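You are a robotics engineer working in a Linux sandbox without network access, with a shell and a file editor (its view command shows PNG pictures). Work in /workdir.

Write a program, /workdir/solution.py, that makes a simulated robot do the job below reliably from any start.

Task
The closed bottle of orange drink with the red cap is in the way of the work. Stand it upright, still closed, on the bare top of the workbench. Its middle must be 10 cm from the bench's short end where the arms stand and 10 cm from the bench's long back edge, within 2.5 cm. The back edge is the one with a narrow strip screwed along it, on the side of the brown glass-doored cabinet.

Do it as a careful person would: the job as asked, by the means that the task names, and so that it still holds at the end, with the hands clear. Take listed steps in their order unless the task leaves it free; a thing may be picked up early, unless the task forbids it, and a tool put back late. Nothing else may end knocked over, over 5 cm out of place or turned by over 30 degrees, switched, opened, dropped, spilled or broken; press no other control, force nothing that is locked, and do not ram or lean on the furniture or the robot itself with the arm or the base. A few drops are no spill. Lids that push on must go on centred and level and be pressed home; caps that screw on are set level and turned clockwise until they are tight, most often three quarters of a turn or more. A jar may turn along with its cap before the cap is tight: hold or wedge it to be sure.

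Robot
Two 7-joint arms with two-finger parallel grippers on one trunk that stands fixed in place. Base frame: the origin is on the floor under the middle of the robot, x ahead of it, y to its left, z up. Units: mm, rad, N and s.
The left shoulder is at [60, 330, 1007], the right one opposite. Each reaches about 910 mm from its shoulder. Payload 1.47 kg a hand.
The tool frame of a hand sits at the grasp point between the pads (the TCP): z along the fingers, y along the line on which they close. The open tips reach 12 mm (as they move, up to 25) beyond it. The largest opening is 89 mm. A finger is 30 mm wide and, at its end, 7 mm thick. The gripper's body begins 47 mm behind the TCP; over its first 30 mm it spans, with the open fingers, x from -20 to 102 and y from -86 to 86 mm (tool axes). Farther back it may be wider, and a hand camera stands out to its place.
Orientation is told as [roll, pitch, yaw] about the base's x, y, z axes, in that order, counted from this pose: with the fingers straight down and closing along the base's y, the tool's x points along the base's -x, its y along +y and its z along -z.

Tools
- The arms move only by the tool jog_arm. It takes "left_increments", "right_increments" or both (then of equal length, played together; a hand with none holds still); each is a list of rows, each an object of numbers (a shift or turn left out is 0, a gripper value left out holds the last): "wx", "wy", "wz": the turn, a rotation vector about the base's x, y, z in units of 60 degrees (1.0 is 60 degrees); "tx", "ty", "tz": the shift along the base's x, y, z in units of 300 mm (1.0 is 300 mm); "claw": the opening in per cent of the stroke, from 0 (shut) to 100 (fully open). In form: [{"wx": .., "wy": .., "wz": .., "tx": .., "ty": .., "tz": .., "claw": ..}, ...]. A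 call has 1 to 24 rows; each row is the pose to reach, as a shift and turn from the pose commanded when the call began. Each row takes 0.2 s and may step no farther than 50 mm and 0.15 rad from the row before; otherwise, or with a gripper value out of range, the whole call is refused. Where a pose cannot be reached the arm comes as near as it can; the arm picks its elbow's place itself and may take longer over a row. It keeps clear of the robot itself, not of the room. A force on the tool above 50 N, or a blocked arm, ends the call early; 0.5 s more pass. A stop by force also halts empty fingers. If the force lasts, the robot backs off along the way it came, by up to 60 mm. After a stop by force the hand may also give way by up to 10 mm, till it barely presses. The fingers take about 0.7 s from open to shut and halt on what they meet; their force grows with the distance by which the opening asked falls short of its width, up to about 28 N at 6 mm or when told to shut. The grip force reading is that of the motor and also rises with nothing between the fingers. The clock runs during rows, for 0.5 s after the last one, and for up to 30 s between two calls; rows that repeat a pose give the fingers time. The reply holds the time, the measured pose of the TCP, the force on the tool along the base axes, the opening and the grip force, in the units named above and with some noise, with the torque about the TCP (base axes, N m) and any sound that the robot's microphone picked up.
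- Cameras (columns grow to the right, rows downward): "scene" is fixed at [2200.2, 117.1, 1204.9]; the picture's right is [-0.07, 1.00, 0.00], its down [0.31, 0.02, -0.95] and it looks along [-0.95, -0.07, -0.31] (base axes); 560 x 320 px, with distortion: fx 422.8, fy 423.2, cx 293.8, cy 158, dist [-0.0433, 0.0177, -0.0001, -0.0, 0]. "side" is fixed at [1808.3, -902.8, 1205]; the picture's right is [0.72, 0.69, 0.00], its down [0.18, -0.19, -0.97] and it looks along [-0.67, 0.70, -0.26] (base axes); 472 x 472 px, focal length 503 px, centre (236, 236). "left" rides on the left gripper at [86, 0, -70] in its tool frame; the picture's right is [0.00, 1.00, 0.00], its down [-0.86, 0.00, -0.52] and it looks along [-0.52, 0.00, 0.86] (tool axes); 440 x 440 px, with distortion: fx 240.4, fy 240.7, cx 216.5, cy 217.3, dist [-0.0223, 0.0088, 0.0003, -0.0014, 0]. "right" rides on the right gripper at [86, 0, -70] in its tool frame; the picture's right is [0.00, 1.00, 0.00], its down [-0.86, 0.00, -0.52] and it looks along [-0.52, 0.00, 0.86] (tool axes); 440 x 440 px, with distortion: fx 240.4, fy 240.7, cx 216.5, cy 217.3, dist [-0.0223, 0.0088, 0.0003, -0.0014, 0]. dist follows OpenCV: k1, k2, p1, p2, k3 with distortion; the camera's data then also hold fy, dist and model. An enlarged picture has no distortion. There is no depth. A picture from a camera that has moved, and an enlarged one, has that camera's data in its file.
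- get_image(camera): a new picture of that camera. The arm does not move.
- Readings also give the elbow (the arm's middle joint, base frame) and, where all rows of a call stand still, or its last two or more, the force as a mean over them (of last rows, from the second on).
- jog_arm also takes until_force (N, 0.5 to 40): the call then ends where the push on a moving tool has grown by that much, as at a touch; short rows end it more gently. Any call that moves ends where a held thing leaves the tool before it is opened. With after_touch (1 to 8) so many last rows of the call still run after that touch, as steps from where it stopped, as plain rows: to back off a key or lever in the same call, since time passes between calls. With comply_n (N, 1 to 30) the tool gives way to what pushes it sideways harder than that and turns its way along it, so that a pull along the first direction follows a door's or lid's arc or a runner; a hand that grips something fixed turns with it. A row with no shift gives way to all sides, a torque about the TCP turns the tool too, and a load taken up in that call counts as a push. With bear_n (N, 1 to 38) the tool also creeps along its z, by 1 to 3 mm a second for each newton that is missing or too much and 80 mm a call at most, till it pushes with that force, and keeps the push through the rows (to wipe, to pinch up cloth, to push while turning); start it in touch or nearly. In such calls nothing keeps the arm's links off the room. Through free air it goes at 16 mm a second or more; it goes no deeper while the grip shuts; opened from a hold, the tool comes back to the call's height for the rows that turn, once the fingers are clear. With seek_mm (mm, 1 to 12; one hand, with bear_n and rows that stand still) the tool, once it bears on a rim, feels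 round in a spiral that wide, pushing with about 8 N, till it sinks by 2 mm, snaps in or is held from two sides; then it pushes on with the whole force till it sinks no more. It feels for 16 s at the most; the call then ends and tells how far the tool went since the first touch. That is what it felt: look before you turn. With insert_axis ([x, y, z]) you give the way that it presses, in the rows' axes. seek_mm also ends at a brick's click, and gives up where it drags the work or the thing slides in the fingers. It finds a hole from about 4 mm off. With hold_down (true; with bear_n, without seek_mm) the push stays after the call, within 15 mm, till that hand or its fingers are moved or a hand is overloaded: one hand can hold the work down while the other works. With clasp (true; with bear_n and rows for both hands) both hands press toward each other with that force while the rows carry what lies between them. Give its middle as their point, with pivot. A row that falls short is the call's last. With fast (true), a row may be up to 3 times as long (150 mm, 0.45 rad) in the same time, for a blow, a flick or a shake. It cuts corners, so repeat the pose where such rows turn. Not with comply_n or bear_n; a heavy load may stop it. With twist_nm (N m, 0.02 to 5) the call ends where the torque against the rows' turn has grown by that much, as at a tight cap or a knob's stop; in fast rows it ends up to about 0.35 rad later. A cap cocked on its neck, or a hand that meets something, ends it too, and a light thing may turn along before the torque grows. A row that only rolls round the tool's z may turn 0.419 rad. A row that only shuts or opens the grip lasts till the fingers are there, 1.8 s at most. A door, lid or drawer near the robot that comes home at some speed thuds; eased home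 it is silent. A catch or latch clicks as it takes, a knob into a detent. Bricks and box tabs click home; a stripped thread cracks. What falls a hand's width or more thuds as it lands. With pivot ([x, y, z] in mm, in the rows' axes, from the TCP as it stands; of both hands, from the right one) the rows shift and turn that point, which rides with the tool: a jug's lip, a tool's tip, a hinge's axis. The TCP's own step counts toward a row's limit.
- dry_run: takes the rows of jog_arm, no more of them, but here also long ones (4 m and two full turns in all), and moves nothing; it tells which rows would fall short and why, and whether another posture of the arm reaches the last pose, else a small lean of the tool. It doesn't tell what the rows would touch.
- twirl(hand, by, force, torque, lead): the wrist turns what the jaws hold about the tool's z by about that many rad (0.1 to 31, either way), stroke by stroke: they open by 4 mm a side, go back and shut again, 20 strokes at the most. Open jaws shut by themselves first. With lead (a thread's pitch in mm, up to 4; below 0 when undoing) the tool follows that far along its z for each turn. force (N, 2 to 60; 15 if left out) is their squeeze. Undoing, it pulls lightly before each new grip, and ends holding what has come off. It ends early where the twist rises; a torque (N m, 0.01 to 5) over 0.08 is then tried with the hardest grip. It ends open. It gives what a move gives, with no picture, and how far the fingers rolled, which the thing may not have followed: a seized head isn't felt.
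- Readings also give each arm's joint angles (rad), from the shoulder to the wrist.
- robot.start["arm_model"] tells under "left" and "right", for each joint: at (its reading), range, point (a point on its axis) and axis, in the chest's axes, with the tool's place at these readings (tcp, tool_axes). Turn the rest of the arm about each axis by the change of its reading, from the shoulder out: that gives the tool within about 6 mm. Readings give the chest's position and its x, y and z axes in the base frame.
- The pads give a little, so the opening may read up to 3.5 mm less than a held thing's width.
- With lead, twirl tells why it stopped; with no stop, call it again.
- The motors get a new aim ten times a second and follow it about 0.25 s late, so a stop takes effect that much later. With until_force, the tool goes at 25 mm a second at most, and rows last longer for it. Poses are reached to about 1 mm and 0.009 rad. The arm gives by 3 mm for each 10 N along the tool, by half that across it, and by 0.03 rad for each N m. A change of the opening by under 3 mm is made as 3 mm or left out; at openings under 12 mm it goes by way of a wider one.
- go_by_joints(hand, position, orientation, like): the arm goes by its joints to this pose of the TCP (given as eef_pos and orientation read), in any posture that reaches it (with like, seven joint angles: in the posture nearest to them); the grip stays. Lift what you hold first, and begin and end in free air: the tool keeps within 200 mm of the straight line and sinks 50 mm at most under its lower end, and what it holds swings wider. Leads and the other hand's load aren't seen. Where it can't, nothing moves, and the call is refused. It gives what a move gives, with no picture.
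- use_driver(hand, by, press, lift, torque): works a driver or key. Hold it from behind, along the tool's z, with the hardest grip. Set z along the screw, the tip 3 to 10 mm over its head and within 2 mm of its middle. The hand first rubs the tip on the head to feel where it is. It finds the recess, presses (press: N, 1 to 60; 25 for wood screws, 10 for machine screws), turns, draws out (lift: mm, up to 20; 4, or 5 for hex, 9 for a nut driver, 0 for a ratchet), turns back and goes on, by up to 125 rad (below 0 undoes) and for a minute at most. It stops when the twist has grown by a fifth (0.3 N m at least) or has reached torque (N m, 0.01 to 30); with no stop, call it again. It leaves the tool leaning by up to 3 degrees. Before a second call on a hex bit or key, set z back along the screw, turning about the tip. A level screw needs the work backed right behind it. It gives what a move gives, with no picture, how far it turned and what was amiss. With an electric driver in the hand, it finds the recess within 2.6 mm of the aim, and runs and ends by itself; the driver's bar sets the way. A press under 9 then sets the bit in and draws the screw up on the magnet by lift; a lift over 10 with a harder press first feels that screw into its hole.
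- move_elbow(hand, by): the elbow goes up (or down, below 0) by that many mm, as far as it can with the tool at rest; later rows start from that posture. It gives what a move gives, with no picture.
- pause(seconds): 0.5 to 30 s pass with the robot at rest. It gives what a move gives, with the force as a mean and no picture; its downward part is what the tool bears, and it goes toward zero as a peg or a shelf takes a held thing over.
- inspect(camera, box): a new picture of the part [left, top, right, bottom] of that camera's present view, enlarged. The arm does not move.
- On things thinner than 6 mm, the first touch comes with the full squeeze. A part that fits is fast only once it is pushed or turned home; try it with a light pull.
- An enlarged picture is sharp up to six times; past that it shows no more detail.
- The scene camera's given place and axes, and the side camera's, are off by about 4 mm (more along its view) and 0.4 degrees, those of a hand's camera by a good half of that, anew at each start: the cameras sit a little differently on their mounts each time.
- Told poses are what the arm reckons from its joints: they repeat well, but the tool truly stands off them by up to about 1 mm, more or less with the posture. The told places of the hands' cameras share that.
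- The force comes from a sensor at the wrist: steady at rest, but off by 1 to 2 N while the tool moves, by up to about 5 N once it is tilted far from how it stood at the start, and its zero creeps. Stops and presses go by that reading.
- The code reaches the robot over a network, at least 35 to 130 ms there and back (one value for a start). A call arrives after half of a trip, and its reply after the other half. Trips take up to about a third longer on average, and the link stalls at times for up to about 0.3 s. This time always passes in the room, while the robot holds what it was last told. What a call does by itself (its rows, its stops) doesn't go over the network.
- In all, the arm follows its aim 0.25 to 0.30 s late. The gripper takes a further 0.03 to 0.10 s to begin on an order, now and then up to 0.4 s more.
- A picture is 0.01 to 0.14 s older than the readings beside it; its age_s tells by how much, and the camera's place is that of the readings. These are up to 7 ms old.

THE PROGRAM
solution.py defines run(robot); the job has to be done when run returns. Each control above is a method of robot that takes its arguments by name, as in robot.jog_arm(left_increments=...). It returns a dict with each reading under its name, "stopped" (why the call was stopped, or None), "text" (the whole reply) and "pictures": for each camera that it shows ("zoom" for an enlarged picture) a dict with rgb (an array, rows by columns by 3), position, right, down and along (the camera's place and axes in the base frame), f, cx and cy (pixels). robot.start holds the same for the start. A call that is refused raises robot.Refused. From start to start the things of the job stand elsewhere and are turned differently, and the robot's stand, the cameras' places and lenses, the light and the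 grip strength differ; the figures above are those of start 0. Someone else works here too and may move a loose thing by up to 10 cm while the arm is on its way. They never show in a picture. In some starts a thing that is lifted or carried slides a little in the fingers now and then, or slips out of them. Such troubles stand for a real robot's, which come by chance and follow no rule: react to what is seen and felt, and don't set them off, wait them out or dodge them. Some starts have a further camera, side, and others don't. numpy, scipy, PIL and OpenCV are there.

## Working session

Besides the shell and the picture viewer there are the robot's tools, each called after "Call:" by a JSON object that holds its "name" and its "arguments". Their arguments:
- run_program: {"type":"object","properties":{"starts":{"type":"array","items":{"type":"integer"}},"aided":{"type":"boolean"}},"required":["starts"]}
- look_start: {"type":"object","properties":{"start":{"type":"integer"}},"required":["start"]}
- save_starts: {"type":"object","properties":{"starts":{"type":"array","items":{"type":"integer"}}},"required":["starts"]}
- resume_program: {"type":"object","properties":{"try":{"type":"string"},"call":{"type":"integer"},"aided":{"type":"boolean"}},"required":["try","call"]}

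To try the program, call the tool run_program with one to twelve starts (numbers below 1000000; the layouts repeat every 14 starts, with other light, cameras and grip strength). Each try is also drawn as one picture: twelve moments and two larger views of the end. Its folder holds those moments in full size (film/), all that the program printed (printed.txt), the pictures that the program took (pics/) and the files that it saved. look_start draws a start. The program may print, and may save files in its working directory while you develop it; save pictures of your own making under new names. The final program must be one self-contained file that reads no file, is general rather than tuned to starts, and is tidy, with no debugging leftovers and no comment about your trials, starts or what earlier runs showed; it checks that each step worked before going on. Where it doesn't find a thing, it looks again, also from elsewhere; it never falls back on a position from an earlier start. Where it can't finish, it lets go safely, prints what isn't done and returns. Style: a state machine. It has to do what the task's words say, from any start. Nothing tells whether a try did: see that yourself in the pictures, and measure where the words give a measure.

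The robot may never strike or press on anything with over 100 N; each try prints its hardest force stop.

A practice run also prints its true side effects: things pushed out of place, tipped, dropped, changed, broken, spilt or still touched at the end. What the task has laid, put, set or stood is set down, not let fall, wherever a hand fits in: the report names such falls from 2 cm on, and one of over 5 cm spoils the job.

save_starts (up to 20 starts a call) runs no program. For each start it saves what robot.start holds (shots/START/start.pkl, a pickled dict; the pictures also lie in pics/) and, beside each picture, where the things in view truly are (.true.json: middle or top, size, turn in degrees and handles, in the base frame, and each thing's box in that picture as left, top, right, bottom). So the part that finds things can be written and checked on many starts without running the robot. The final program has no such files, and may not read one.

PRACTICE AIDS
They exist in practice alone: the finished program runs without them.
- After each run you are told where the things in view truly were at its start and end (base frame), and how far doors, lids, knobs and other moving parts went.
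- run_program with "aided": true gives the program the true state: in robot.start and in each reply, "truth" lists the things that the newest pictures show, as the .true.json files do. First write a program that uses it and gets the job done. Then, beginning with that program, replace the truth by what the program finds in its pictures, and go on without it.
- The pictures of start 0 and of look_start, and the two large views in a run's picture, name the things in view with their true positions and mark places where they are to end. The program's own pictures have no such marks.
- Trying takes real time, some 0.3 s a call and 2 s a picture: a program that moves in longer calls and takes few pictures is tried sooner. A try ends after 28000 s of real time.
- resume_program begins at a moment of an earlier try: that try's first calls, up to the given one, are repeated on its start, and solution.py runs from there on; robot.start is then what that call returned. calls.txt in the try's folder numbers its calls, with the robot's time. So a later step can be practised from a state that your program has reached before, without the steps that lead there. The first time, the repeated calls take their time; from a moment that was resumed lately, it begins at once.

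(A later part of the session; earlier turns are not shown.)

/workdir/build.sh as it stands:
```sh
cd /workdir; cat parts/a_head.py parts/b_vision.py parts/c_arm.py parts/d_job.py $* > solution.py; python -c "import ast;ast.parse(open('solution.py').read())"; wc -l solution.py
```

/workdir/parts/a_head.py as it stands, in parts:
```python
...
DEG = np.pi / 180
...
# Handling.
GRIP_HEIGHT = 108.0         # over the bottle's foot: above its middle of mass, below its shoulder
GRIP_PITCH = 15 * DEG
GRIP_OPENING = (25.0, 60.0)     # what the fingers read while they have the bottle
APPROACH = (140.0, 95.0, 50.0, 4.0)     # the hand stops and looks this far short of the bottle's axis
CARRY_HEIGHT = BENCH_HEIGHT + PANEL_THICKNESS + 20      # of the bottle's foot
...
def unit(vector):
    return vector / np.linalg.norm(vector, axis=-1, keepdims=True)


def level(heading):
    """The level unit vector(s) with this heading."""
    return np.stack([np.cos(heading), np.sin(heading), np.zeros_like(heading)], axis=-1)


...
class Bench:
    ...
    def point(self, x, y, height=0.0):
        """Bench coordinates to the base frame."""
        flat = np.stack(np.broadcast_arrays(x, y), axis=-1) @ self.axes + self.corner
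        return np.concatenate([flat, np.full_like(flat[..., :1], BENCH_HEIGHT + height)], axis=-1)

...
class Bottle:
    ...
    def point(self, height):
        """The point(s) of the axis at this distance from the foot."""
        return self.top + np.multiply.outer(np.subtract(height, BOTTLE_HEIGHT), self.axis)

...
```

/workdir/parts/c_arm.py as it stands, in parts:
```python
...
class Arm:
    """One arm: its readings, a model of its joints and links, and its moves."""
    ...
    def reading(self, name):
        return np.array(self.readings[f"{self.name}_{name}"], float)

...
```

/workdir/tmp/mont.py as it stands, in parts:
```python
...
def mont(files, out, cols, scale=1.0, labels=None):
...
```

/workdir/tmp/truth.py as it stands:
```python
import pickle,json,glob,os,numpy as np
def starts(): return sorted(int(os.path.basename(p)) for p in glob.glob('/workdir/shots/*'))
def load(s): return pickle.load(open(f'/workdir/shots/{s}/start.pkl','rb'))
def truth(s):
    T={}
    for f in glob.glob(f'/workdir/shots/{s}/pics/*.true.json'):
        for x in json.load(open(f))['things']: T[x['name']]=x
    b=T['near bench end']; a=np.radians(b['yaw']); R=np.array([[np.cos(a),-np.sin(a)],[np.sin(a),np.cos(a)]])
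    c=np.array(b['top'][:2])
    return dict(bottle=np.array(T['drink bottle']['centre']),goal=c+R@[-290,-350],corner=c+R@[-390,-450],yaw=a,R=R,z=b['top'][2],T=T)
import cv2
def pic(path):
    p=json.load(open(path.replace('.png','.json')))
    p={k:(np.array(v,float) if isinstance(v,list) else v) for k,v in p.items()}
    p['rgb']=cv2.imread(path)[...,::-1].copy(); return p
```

```bash
cd /workdir && ls runs | tail -40 | tr '\n' ' '; echo; cat tmp/mont.py tmp/trace.py tmp/exp_slide.py tmp/dev.py; cat runs/011_start0/calls.txt | cut -c1-110 | head -120
```

```text
009_start1 009_start10 009_start11 009_start2 009_start3 009_start4 009_start5 009_start6 009_start7 009_start8 009_start9 010_start12 010_start13 010_start15 010_start20 010_start25 010_start26 010_start34 010_start39 010_start48 010_start53 010_start62 010_start67 011_start0 011_start11 011_start6 012_start0 012_start14 012_start2 012_start3 013_start1 013_start10 013_start12 013_start13 013_start17 013_start4 013_start5 013_start7 013_start8 013_start9 
import sys, cv2, numpy as np
def mont(files, out, cols, scale=1.0, labels=None):
    ims=[cv2.imread(f) if isinstance(f,str) else f for f in files]
    ims=[cv2.resize(i,None,fx=scale,fy=scale,interpolation=cv2.INTER_AREA if scale<1 else cv2.INTER_CUBIC) for i in ims]
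    h=max(i.shape[0] for i in ims); w=max(i.shape[1] for i in ims)
    rows=(len(ims)+cols-1)//cols
    M=np.zeros((rows*h,cols*w,3),np.uint8)
    for k,i in enumerate(ims):
        i=i.copy()
        if labels: cv2.putText(i,str(labels[k]),(4,18),0,0.6,(0,255,255),2)
        M[(k//cols)*h:(k//cols)*h+i.shape[0],(k%cols)*w:(k%cols)*w+i.shape[1]]=i
    cv2.imwrite(out,M)


# ---- development trace
_run = run
def run(robot):
    import time
    np.set_printoptions(precision=1,suppress=True,linewidth=200)
    call=Arm.call
    def traced(self,control,**k):
        r=call(self,control,**k)
        if control!='get_image':
            p=self.pose
            print(f"   {self.readings['clock']:6.1f} {control[:5]} {self.name[0]} {p[:3].round()} {np.degrees(p[3:]).round()} open {self.reading('opening')} F {self.reading('force')} q {self.joints} {r or ''}")
        elif 'truth' in self.readings:
            print('      truth',[(t['centre'],t.get('tilt')) for t in self.readings['truth'] if t['name']=='drink bottle'])
        return r
    Arm.call=traced
    global measure_bottle
    mb=measure_bottle
    def measure_bottle(*a,**k):
        b=mb(*a,**k); print('      cap',None if b is None else (b.point(94),np.degrees(np.arccos(min(1,b.axis[2]))).round(1))); return b
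    _run(robot)


def run(robot):
    global GRIP_PITCH, APPROACH, GRIP_HEIGHT
    np.set_printoptions(precision=1,suppress=True,linewidth=200)
    GRIP_PITCH=PP*DEG; APPROACH=(140.,95.,50.,SS); GRIP_HEIGHT=HH; Hold.__init__.__defaults__=(GRIP_PITCH,)
    j=Job(robot); st=j.survey
    while st!=j.carry: st=st()
    arm=j.arm
    last=[0,0]
    def show(tag):
        v=arm.look(); T={t['name']:t for t in arm.readings['truth']}; p=arm.pose; d=level(p[3])
        b=T.get('drink bottle'); c=T.get('bottle cap')
        if b is None: print(tag,'unseen'); return
        e=np.array(b['centre'])-p[:3]
        out=f"{tag} t={arm.readings['clock']:.1f} open {arm.reading('opening')} centre ahead {e@d:.1f} up {e[2]:.1f} tilt {b.get('tilt')}"
        if c: 
            a=unit(np.array(c['centre'])-b['centre']); out+=f" lean {np.degrees(np.arcsin(a@d)):.1f} axis at tcp {e@d-e[2]*(a@d)/a[2]:.1f}"
        m=measure_bottle(v,Bottle(p[:3]+[0,0,75]),80,arm.axes[:,1])
        if m: out+=f" | seen lean {np.degrees(np.arcsin(m.axis@d)):.1f} err {m.point(94)-b['centre']}"
        key=(float(arm.reading('opening')),round(e[2]/3),round(b.get('tilt')/3))
        if tag in('shut','down','open') or abs(e[2]-last[0])>2 or key[0]!=last[1]: print(out); last[:]=e[2],key[0]
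    show('shut'); p=arm.pose; p[2]+=45; arm.move(p,20); show('lift')
    q=p.copy(); q[:2]+=110*unit((j.spot-p[:3])[:2])
    for k in range(16):
        s=arm.jog(q if k%2==0 else p,20); show(f'leg{k} {s or ""}')
        if not arm.has_bottle: break
    p=arm.pose; p[2]-=60; arm.jog(p,4,until_force=3); show('down'); arm.set_claw(100); show('open')
import sys,glob,time,types; sys.path.insert(0,'/workdir/tmp')
from truth import *; from mont import mont; from rect import runpics
S=types.ModuleType('S'); exec(''.join(open(f'/workdir/parts/{n}.py').read() for n in('a_head','b_vision')),S.__dict__)
np.set_printoptions(precision=1,suppress=True,linewidth=200)
RUNS=[0,1,2,3,4,5,6,7,8,9,10,11,12,13,15,20,25,34,39,48,53,62,67,26]
def views(s): 
    out=[]
    for p in runpics(s):
        v=S.View(p,p['name'] in('left','right')); v.name=p['name']; v.raw=p['rgb']; out.append(v)
    return out
1 0.8 s jog_arm
2 2.8 s go_by_joints
3 4.9 s go_by_joints
4 6.9 s go_by_joints
5 7.0 s get_image
6 9.2 s jog_arm
7 9.2 s get_image
8 10.2 s jog_arm
9 12.3 s go_by_joints
10 14.4 s go_by_joints
11 16.4 s go_by_joints
12 16.4 s get_image
13 18.6 s jog_arm
14 18.7 s get_image
15 21.6 s go_by_joints
16 23.3 s go_by_joints
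17 23.4 s get_image
18 25.6 s go_by_joints
19 25.7 s get_image
20 27.8 s go_by_joints
21 30.2 s go_by_joints
22 32.8 s go_by_joints
23 32.8 s get_image
24 35.0 s jog_arm
25 35.1 s get_image
26 36.1 s jog_arm
27 36.1 s get_image
28 37.2 s jog_arm
29 37.2 s get_image
30 39.0 s jog_arm
31 39.1 s get_image
32 40.6 s jog_arm
33 40.7 s get_image
34 41.6 s jog_arm
35 41.7 s get_image
36 42.9 s jog_arm
37 42.9 s get_image
38 43.8 s jog_arm
39 43.8 s get_image
40 46.0 s jog_arm
41 46.1 s get_image
42 47.6 s jog_arm
43 47.7 s get_image
44 49.7 s jog_arm
45 49.8 s get_image
46 51.4 s jog_arm
47 51.5 s get_image
48 52.3 s jog_arm
49 52.4 s get_image
50 54.8 s jog_arm
51 54.8 s get_image
52 56.5 s jog_arm
53 56.5 s get_image
54 58.1 s jog_arm
55 58.2 s get_image
56 59.8 s jog_arm
57 59.9 s get_image
58 60.0 s get_image
59 61.1 s pause
60 64.0 s jog_arm
61 65.1 s pause
62 66.1 s jog_arm
63 67.2 s pause
64 67.2 s get_image
65 68.5 s jog_arm
66 70.3 s jog_arm
67 71.5 s jog_arm
68 71.5 s get_image
69 73.5 s go_by_joints
70 75.3 s go_by_joints
71 78.0 s go_by_joints
72 79.9 s go_by_joints
73 80.0 s get_image
74 82.1 s jog_arm
75 82.1 s get_image
76 83.2 s jog_arm
77 83.2 s get_image
78 84.2 s jog_arm
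79 84.3 s get_image
80 85.3 s jog_arm
81 85.4 s get_image
82 87.1 s jog_arm
83 87.2 s get_image
84 88.2 s jog_arm
85 88.3 s get_image
86 89.1 s jog_arm
87 89.2 s get_image
88 90.0 s jog_arm
89 90.1 s get_image
90 91.0 s jog_arm
91 91.1 s get_image
92 91.2 s get_image
93 92.3 s pause
94 95.3 s jog_arm
95 96.4 s pause
96 97.4 s jog_arm
97 98.4 s pause
98 98.5 s get_image
99 100.2 s jog_arm
100 102.2 s jog_arm
101 104.0 s jog_arm
102 104.0 s get_image
```

```bash
cd /workdir && ls runs/011_start0/pics | tr '\n' ' '; ls runs/011_start11/pics | tr '\n' ' '; python - <<'E'
import sys,glob; sys.path.insert(0,'tmp')
from mont import mont
f=sorted(glob.glob('runs/011_start0/pics/*.png')); g=sorted(glob.glob('runs/011_start11/pics/*.png'))
print(len(f),len(g))
mont(f[10:22:2]+g[10:22:2],'tmp/m.png',4,0.9,[x[-14:] for x in f[10:22:2]+g[10:22:2]])
E
```

```text
000_left.json 000_left.png 000_right.json 000_right.png 000_scene.json 000_scene.png 000_side.json 000_side.png 006_left.json 006_left.png 008_left.json 008_left.png 014_right.json 014_right.png 017_right.json 017_right.png 020_left.json 020_left.png 023_left.json 023_left.png 028_right.json 028_right.png 030_right.json 030_right.png 032_right.json 032_right.png 034_right.json 034_right.png 037_right.json 037_right.png 039_right.json 039_right.png 041_right.json 041_right.png 043_right.json 043_right.png 045_right.json 045_right.png 048_right.json 048_right.png 050_right.json 050_right.png 052_right.json 052_right.png 055_right.json 055_right.png 057_right.json 057_right.png 059_right.json 059_right.png 062_right.json 062_right.png 064_right.json 064_right.png 066_right.json 066_right.png 067_right.json 067_right.png 074_right.json 074_right.png 079_right.json 079_right.png 085_left.json 085_left.png 088_left.json 088_left.png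 090_left.json 090_left.png 092_left.json 092_left.png 094_left.json 094_left.png 097_left.json 097_left.png 099_left.json 099_left.png 101_left.json 101_left.png 103_left.json 103_left.png 105_left.json 105_left.png 106_left.json 106_left.png 114_left.json 114_left.png 119_left.json 119_left.png 000_left.json 000_left.png 000_right.json 000_right.png 000_scene.json 000_scene.png 000_side.json 000_side.png 006_left.json 006_left.png 008_left.json 008_left.png 013_right.json 013_right.png 016_right.json 016_right.png 020_left.json 020_left.png 022_left.json 022_left.png 025_left.json 025_left.png 027_left.json 027_left.png 029_left.json 029_left.png 031_left.json 031_left.png 034_left.json 034_left.png 036_left.json 036_left.png 038_left.json 038_left.png 040_left.json 040_left.png 043_left.json 043_left.png 045_left.json 045_left.png 047_left.json 047_left.png 050_left.json 050_left.png 052_left.json 052_left.png 053_left.json 053_left.png 060_left.json 060_left.png 063_left.json 063_left.png 065_left.json 065_left.png 072_left.json 072_left.png 077_left.json 077_left.png 079_left.json 079_left.png 080_scene.json 080_scene.png 081_side.json 081_side.png 083_left.json 083_left.png 085_left.json 085_left.png 088_left.json 088_left.png 090_left.json 090_left.png 092_left.json 092_left.png 094_left.json 094_left.png 097_left.json 097_left.png 099_left.json 099_left.png 100_left.json 100_left.png 102_left.json 102_left.png 103_left.json 103_left.png 110_left.json 110_left.png 115_left.json 115_left.png 117_left.json 117_left.png 118_scene.json 118_scene.png 119_side.json 119_side.png 121_left.json 121_left.png 123_left.json 123_left.png 126_left.json 126_left.png 130_left.json 130_left.png 131_scene.json 131_scene.png 132_side.json 132_side.png 134_left.json 134_left.png 136_left.json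 136_left.png 138_left.json 138_left.png 143_left.json 143_left.png 144_scene.json 144_scene.png 145_side.json 145_side.png 147_left.json 147_left.png 149_left.json 149_left.png 151_left.json 151_left.png 154_left.json 154_left.png 156_left.json 156_left.png 158_left.json 158_left.png 160_left.json 160_left.png 161_left.json 161_left.png 162_left.json 162_left.png 163_left.json 163_left.png 164_left.json 164_left.png 171_left.json 171_left.png 176_left.json 176_left.png 44 73
```

View /workdir/tmp/m.png

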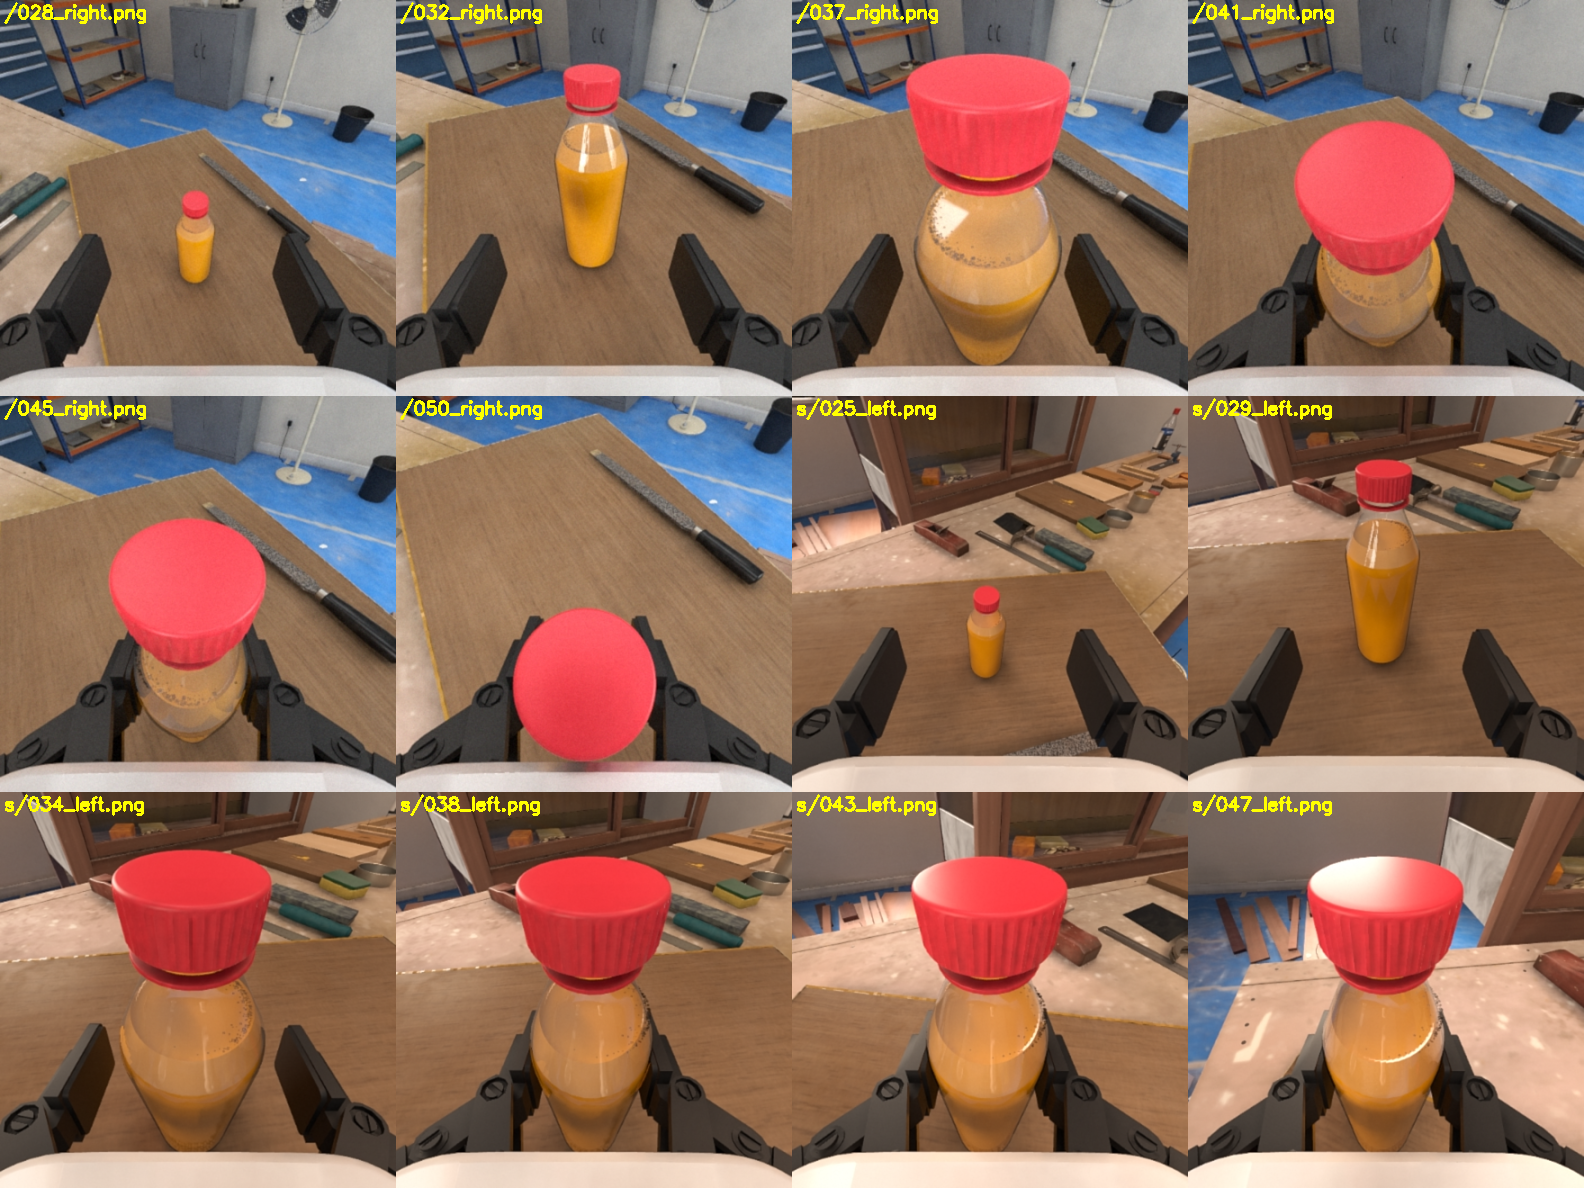

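```bash
cd /workdir && for d in runs/012_start0 runs/012_start3 runs/013_start1 runs/013_start9; do echo $d; grep -v state $d/printed.txt | cut -c1-170; done; sed -n '/state: grasp/,/state: verify/p' runs/011_start0/printed.txt | head -60 | cut -c1-150
```

```text
runs/012_start0
shut t=41.0 open 47.9 centre ahead 3.2 up -14.9 tilt 0 lean 0.6 axis at tcp 3.3 | seen lean 0.9 err [0.3 1.9 0.5]
lift t=43.2 open 47.9 centre ahead 3.8 up -14.9 tilt 0 lean 0.0 axis at tcp 3.8 | seen lean 1.0 err [-0.6  1.5  0.9]
leg0  t=45.8 open 47.9 centre ahead 2.9 up -15.2 tilt 0 lean 0.6 axis at tcp 3.0 | seen lean 0.9 err [0.3 1.7 0.2]
leg1  t=47.7 open 47.9 centre ahead 3.5 up -14.1 tilt 0 lean 0.5 axis at tcp 3.6 | seen lean 1.1 err [-0.1  2.7  0.2]
leg2  t=49.6 open 47.9 centre ahead 3.5 up -14.6 tilt 0 lean 0.0 axis at tcp 3.5 | seen lean 0.5 err [-0.1  1.7  0.5]
leg3  t=51.5 open 47.9 centre ahead 4.0 up -15.6 tilt 1 lean 0.0 axis at tcp 4.0 | seen lean 1.0 err [-0.3  2.2  0.6]
leg4  t=53.4 open 47.9 centre ahead 3.7 up -15.2 tilt 1 lean 0.6 axis at tcp 3.8 | seen lean 1.0 err [-0.3  2.2  0.6]
leg5  t=55.4 open 47.6 centre ahead 3.1 up -14.7 tilt 0 lean 0.0 axis at tcp 3.1 | seen lean 0.4 err [-0.3  1.7 -0. ]
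leg6  t=58.1 open 47.6 centre ahead 3.0 up -14.6 tilt 0 lean 0.0 axis at tcp 3.0 | seen lean 0.2 err [ 0.3  1.8 -0.1]
leg7  t=60.1 open 47.6 centre ahead 3.2 up -15.7 tilt 0 lean 0.0 axis at tcp 3.2 | seen lean 0.4 err [0.3 2.3 0.5]
leg8  t=62.8 open 47.6 centre ahead 3.0 up -14.8 tilt 0 lean 0.0 axis at tcp 3.0 | seen lean 0.3 err [ 0.8  1.8 -0.2]
leg9  t=64.7 open 47.6 centre ahead 3.2 up -15.3 tilt 0 lean 0.0 axis at tcp 3.2 | seen lean 0.5 err [0.1 2.2 0.2]
leg10  t=66.6 open 47.3 centre ahead 2.2 up -19.7 tilt 1 lean -1.4 axis at tcp 1.7 | seen lean -0.3 err [-0.8  1.8 -0.4]
leg11  t=68.5 open 47.3 centre ahead 2.0 up -20.9 tilt 1 lean -1.4 axis at tcp 1.5 | seen lean -0.4 err [-0.7  1.9  0.7]
leg12  t=70.3 open 47.3 centre ahead 2.8 up -20.0 tilt 1 lean -1.2 axis at tcp 2.3 | seen lean -0.4 err [-0.9  1.6  0.2]
leg13  t=72.2 open 47.3 centre ahead 2.2 up -20.5 tilt 1 lean -1.4 axis at tcp 1.7 | seen lean -0.5 err [-0.5  2.2  0.7]
leg14  t=74.1 open 47.3 centre ahead 2.1 up -20.2 tilt 1 lean -1.2 axis at tcp 1.7 | seen lean -0.5 err [-0.5  1.5  0.3]
leg15  t=76.0 open 47.3 centre ahead 2.1 up -25.9 tilt 4 lean -3.9 axis at tcp 0.4 | seen lean -2.5 err [-2.   1.7 -0.4]
down t=78.6 open 47.3 centre ahead 1.3 up -29.8 tilt 5 lean -5.2 axis at tcp -1.5 | seen lean -4.7 err [-0.2  1.9 -0.7]
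open t=79.9 open 88.8 centre ahead 11.7 up -32.0 tilt 0 lean 0.0 axis at tcp 11.7 | seen lean 2.3 err [-0.7  1.4  0.2]
runs/012_start3
shut t=40.2 open 47.2 centre ahead 4.6 up -18.5 tilt 0 lean 0.0 axis at tcp 4.6 | seen lean 1.1 err [-3.7  0.8  3.6]
lift t=42.2 open 46.8 centre ahead 4.2 up -30.4 tilt 12 lean -12.6 axis at tcp -2.6 | seen lean -12.0 err [-3.4  0.8  2.4]
leg0  t=44.2 open 47.2 centre ahead 4.1 up -30.7 tilt 12 lean -12.3 axis at tcp -2.6 | seen lean -11.8 err [-2.8  0.7  2.5]
leg1  t=46.2 open 47.2 centre ahead 3.7 up -30.7 tilt 12 lean -12.1 axis at tcp -2.9 | seen lean -12.2 err [-3.7  2.   2.6]
leg2  t=48.2 open 46.8 centre ahead 3.7 up -35.9 tilt 12 lean -12.3 axis at tcp -4.1 | seen lean -12.0 err [-2.9  0.3  2.5]
leg3  t=50.2 open 46.8 centre ahead 4.2 up -35.9 tilt 13 lean -13.2 axis at tcp -4.2 | seen lean -12.4 err [-3.8  0.3  2.7]
leg4  t=52.2 open 46.8 centre ahead 2.8 up -36.1 tilt 12 lean -11.8 axis at tcp -4.7 | seen lean -12.0 err [-2.7  1.2  2.3]
leg5  t=54.2 open 46.8 centre ahead 2.9 up -39.8 tilt 12 lean -12.2 axis at tcp -5.7 | seen lean -12.0 err [-3.   1.2  3.2]
leg6  t=56.2 open 46.8 centre ahead 2.5 up -38.8 tilt 12 lean -11.8 axis at tcp -5.6 | seen lean -11.6 err [-3.   0.8  2.5]
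leg7  t=58.2 open 46.8 centre ahead 3.3 up -39.2 tilt 13 lean -12.6 axis at tcp -5.5 | seen lean -12.6 err [-3.1  1.   2.9]
leg8  t=60.3 open 46.8 centre ahead 2.1 up -45.5 tilt 12 lean -12.0 axis at tcp -7.6 | seen lean -10.9 err [-4.1  0.6  3.4]
leg9  t=62.3 open 46.8 centre ahead 0.5 up -51.6 tilt 11 lean -11.2 axis at tcp -9.8 | seen lean -8.4 err [-5.5 -2.4  1.4]
leg10  t=64.9 open 38.4 centre ahead -1.0 up -64.1 tilt 11 lean -10.7 axis at tcp -13.1 | seen lean -7.9 err [-2.7 -4.3  1.1]
leg11 stopped in row 6 (right hand): the held thing left the tool; the commanded pose is now the measured one t=67.5 open 32.8 centre ahead 2.4 up -72.3 tilt 25 lean -19.
leg12 stopped in row 6 (right hand): the held thing left the tool; the commanded pose is now the measured one t=70.1 open 29.1 centre ahead -13.6 up -77.7 tilt 18 lean -9
leg13  t=72.1 open 26.8 centre ahead -1.2 up -76.6 tilt 24 lean -18.2 axis at tcp -27.4 | seen lean -21.5 err [19.8 -6.8  1. ]
leg14  t=74.1 open 26.4 centre ahead -12.7 up -78.7 tilt 18 lean -10.5 axis at tcp -27.7
leg15 stopped in row 6 (right hand): the held thing left the tool; the commanded pose is now the measured one t=76.8 open 28.1 centre ahead 0.3 up -75.3 tilt 25 lean -19.
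down t=77.9 open 28.1 centre ahead -0.2 up -76.6 tilt 25 lean -18.9 axis at tcp -27.7 | seen lean -1.4 err [  5.5 -35.3  -7.4]
open t=80.5 open 88.8 centre ahead -0.0 up -72.5 tilt 26 lean -17.7 axis at tcp -24.5 | seen lean 3.6 err [  4.8 -41.9  -8.3]
runs/013_start1
shut t=39.2 open 47.9 centre ahead 3.0 up -12.1 tilt 0 lean 0.0 axis at tcp 3.0 | seen lean 0.8 err [ 1.2  1.4 -2.2]
lift t=40.6 open 47.5 centre ahead 2.7 up -12.8 tilt 0 lean 0.0 axis at tcp 2.7 | seen lean 1.1 err [ 0.2  1.3 -1.5]
leg2  t=46.2 open 47.2 centre ahead 2.4 up -12.4 tilt 0 lean -0.3 axis at tcp 2.3 | seen lean 0.1 err [ 0.4  0.4 -2.4]
leg11  t=62.9 open 47.2 centre ahead 2.0 up -15.9 tilt 3 lean -3.4 axis at tcp 1.1 | seen lean -2.0 err [ 1.2  2.1 -2.5]
down t=73.6 open 47.2 centre ahead 2.2 up -16.2 tilt 3 lean -3.2 axis at tcp 1.3 | seen lean -2.2 err [ 0.5  1.  -2.3]
open t=74.8 open 88.9 centre ahead 6.2 up -17.0 tilt 0 lean 0.0 axis at tcp 6.2 | seen lean 0.1 err [ 1.4 -0.2 -2.2]
runs/013_start9
shut t=39.7 open 48.3 centre ahead 2.2 up -12.3 tilt 0 lean 0.6 axis at tcp 2.4 | seen lean 1.7 err [-0.5 -2.6 -2.6]
leg2  t=47.3 open 48.0 centre ahead 1.6 up -15.7 tilt 0 lean -0.3 axis at tcp 1.6 | seen lean 1.2 err [-0.4 -3.4 -2.6]
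leg6  t=55.2 open 47.2 centre ahead 0.7 up -19.7 tilt 2 lean -1.4 axis at tcp 0.2 | seen lean -0.5 err [-0.9 -2.3 -3.1]
leg15  t=73.3 open 47.2 centre ahead 0.2 up -24.4 tilt 4 lean -3.7 axis at tcp -1.4 | seen lean -2.6 err [-0.5 -2.8 -3.6]
down t=76.1 open 47.2 centre ahead 0.4 up -24.7 tilt 3 lean -3.7 axis at tcp -1.2 | seen lean -2.7 err [-0.3 -2.7 -3.1]
open t=77.5 open 88.8 centre ahead 5.4 up -26.0 tilt 0 lean 0.0 axis at tcp 5.4 | seen lean 1.8 err [-1.2 -2.6 -3.2]
state: grasp
      cap (array([876.2, -80.2, 831.9]), np.float64(0.0))
     40.6 jog_a r [873. -79. 844.] [-13.  15.] open 47.9 F [ 1.9  0.2 -0.7] q [ 0.4  1.2  0.   0.9 -1.9  0.6  2.2] 
      cap (array([878.1, -78.5, 832.4]), np.float64(0.0))
state: carry
     41.6 jog_a r [872. -79. 861.] [-13.  15.] open 51.5 F [ 1.6  1.  -5.1] q [ 0.4  1.2  0.   0.9 -1.9  0.6  2.1] 
      cap (array([877.4, -79.3, 839.2]), np.float64(8.7))
the bottle has slid in the fingers
     42.9 jog_a r [877. -80. 877.] [-13.  24.] open 46.8 F [ 1.8  1.2 -4.7] q [ 0.3  1.1  0.1  0.9 -1.7  0.6  1.8] 
      cap (array([876.4, -77.8, 851. ]), np.float64(1.2))
the bottle has slid in the fingers
     43.8 jog_a r [878. -80. 878.] [-13.  23.] open 46.8 F [ 1.5  1.1 -4.5] q [ 0.3  1.2  0.1  0.9 -1.7  0.6  1.8] 
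      cap (array([878.1, -78.4, 851.8]), np.float64(0.1))
     46.0 jog_a r [797. -60. 878.] [-15.  22.] open 46.8 F [ 1.7  0.9 -4.6] q [ 0.4  0.9  0.   1.4 -1.8  0.7  2.1] 
      cap (array([794. , -58.3, 840.7]), np.float64(9.4))
the bottle has slid in the fingers
     47.6 jog_a r [805. -63. 889.] [-15.  32.] open 46.8 F [ 1.7  0.9 -4.6] q [ 0.3  0.9  0.1  1.3 -1.5  0.6  1.8] 
      cap (array([817.8, -64.7, 850.3]), np.float64(13.7))
the bottle has slid in the fingers
     49.7 jog_a r [794. -60. 893.] [-15.  45.] open 46.8 F [ 1.3  0.6 -4.8] q [ 0.2  0.9  0.3  1.2 -1.2  0.7  1.4] 
      cap (array([798.1, -59.6, 852. ]), np.float64(0.4))
     51.4 jog_a r [712. -40. 893.] [-18.  46.] open 46.8 F [ 1.3  0.6 -5.3] q [ 0.3  0.7  0.3  1.6 -1.2  0.8  1.7] 
      cap (array([715.4, -40.8, 845.2]), np.float64(0.6))
the bottle has slid in the fingers
     52.3 jog_a r [714. -40. 898.] [-17.  46.] open 46.8 F [ 1.1  0.3 -5.2] q [ 0.3  0.7  0.3  1.5 -1.2  0.8  1.6] 
      cap (array([716.1, -39.6, 851.2]), np.float64(0.1))
     54.8 jog_a r [633. -19. 900.] [-20.  46.] open 46.8 F [ 1.4  0.6 -4.9] q [ 0.4  0.5  0.4  1.8 -1.2  0.8  1.8] 
      cap (array([635.1, -18.3, 852.5]), np.float64(0.0))
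     56.5 jog_a r [551.  -0. 900.] [-22.  47.] open 47.3 F [ 1.6  0.4 -4.7] q [ 0.4  0.4  0.4  1.9 -1.2  0.9  2. ] 
      cap (array([553.3,   0.4, 852.2]), np.float64(0.4))
     58.1 jog_a r [471.  20. 900.] [-25.  46.] open 47.3 F [ 1.6  0.3 -4.8] q [ 0.5  0.3  0.5  2.1 -1.1  1.   2.1] 
      cap (array([472.7,  19.6, 852.1]), np.float64(0.1))
     59.8 jog_a r [389.  39. 900.] [-27.  46.] open 47.3 F [ 1.6 -0.1 -4.5] q [ 0.6  0.2  0.5  2.1 -1.   1.2  2.2] 
      cap (array([391.3,  39.3, 852. ]), np.float64(0.1))
state: set_down
      cap (array([391.1,  39.4, 852. ]), np.float64(0.3))
     61.1 pause r [389.  40. 899.] [-27.  46.] open 47.3 F [ 1.2  0.2 -4.8] q [ 0.6  0.2  0.5  2.1 -1.   1.2  2.2] 
     64.0 jog_a r [390.  40. 862.] [-27.  46.] open 47.3 F [ 1.3  0.3 -4.8] q [ 0.7  0.3  0.5  2.1 -1.1  1.1  2.3] stopped in row 12 (right hand): the
     65.1 pause r [390.  40. 862.] [-27.  46.] open 47.3 F [ 1.2  0.3 -4.8] q [ 0.7  0.3  0.5  2.1 -1.1  1.1  2.3] 
     66.1 jog_a r [389.  39. 862.] [-27.  46.] open 47.3 F [ 1.8  0.3 -2.3] q [ 0.7  0.3  0.5  2.1 -1.1  1.1  2.3] 
     67.2 pause r [389.  39. 862.] [-27.  46.] open 47.3 F [ 2.2  0.4 -1.4] q [ 0.7  0.3  0.5  2.1 -1.1  1.1  2.3] 
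      cap (array([390.7,  39.9, 814.3]), np.float64(0.8))
state: release
     68.5 jog_a r [390.  40. 861.] [-27.  46.] open 88.8 F [ 1.   0.  -1.1] q [ 0.7  0.3  0.5  2.1 -1.1  1.1  2.3] 
     70.3 jog_a r [317.  76. 944.] [-27.  46.] open 88.8 F [ 1.5  0.1 -0.9] q [ 0.8  0.2  0.6  2.  -0.9  1.3  2.2] 
     71.5 jog_a r [ 319.   76. 1028.] [-27.  46.] open 88.8 F [ 1.3  0.5 -1.2] q [ 0.7  0.1  0.6  1.9 -0.8  1.5  2.1] 
state: verify
state: grasp
      cap (array([364.9,  54.6, 812.2]), np.float64(0.8))
     87.1 jog_a l [362.  52. 826.] [33. 15.] open 47.3 F [-1.1  0.6  2.5] q [ 1.2  0.5  0.1  2.3 -1.2  1.5  2.8] 
      cap (array([366.1,  53.2, 812.2]), np.float64(0.8))
state: carry
     88.2 jog_a l [363.  52. 865.] [33. 15.] open 46.8 F [-0.2  0.3 -4.4] q [ 1.2  0.4  0.1  2.3 -1.2  1.5  2.7] 
      cap (array([367. ,  52.5, 851.3]), np.float64(0.6))
     89.1 jog_a l [371.  47. 867.] [33. 15.] open 46.8 F [-0.4 -0.4 -4.4] q [ 1.2  0.4  0.1  2.3 -1.2  1.5  2.7] 
      cap (array([375.5,  46.5, 852.3]), np.float64(0.7))
     90.0 jog_a l [379.  42. 866.] [33. 15.] open 46.8 F [-0.3  0.1 -4.3] q [ 1.2  0.4  0.1  2.2 -1.2  1.5  2.7] 
      cap (array([383.9,  42.1, 851.7]), np.float64(0.2))
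     91.0 jog_a l [388.  37. 866.] [34. 15.] open 46.8 F [-0.6 -0.1 -4.1] q [ 1.2  0.4  0.1  2.2 -1.2  1.5  2.7] 
      cap (array([392.4,  37.1, 851.7]), np.float64(0.2))
```

```bash
cd /workdir && python - <<'E'
import re
p='parts/a_head.py'; s=open(p).read()
s=s.replace("GRIP_HEIGHT = 108.0 ","GRIP_HEIGHT = 104.0 ").replace("GRIP_PITCH = 15 * DEG","GRIP_PITCH = 10 * DEG").replace("50.0, 4.0)","50.0, -4.0)")
open(p,'w').write(s)
E
cat > tmp/trace.py <<'E'


# ---- development trace
_run = run
def run(robot):
    import time
    np.set_printoptions(precision=1,suppress=True,linewidth=200)
    call=Arm.call
    def traced(self,control,**k):
        r=call(self,control,**k)
        p=self.pose
        if control!='get_image':
            print(f"   {self.readings['clock']:6.1f} {control[:5]} {self.name[0]} {p[:3].round()} {np.degrees(p[3:]).round()} open {self.reading('opening')} F {self.reading('force')} q {self.joints} {r or ''}")
        elif 'truth' in self.readings:
            T={t['name']:t for t in self.readings['truth']}; b=T.get('drink bottle'); c=T.get('bottle cap'); d=level(p[3])
            if b:
                e=np.array(b['centre'])-p[:3]; out=f"      truth {b['centre']} tilt {b.get('tilt')} ahead {e@d:.1f} up {e[2]:.1f}"
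                if c:
                    a=unit(np.array(c['centre'])-b['centre']); out+=f" lean {np.degrees(np.arcsin(a@d)):.1f} axis at tcp {e@d-e[2]*(a@d)/max(a[2],.1):.1f} cap {c['centre']}"
                print(out)
        return r
    Arm.call=traced
    global measure_bottle
    mb=measure_bottle
    def measure_bottle(*a,**k):
        b=mb(*a,**k); print('      seen ',None if b is None else f"{b.point(94)} tilt {np.degrees(np.arccos(min(1,b.axis[2]))):.1f}"); return b
    _run(robot)
E
sh build.sh tmp/trace.py
```

```text
954 solution.py
```

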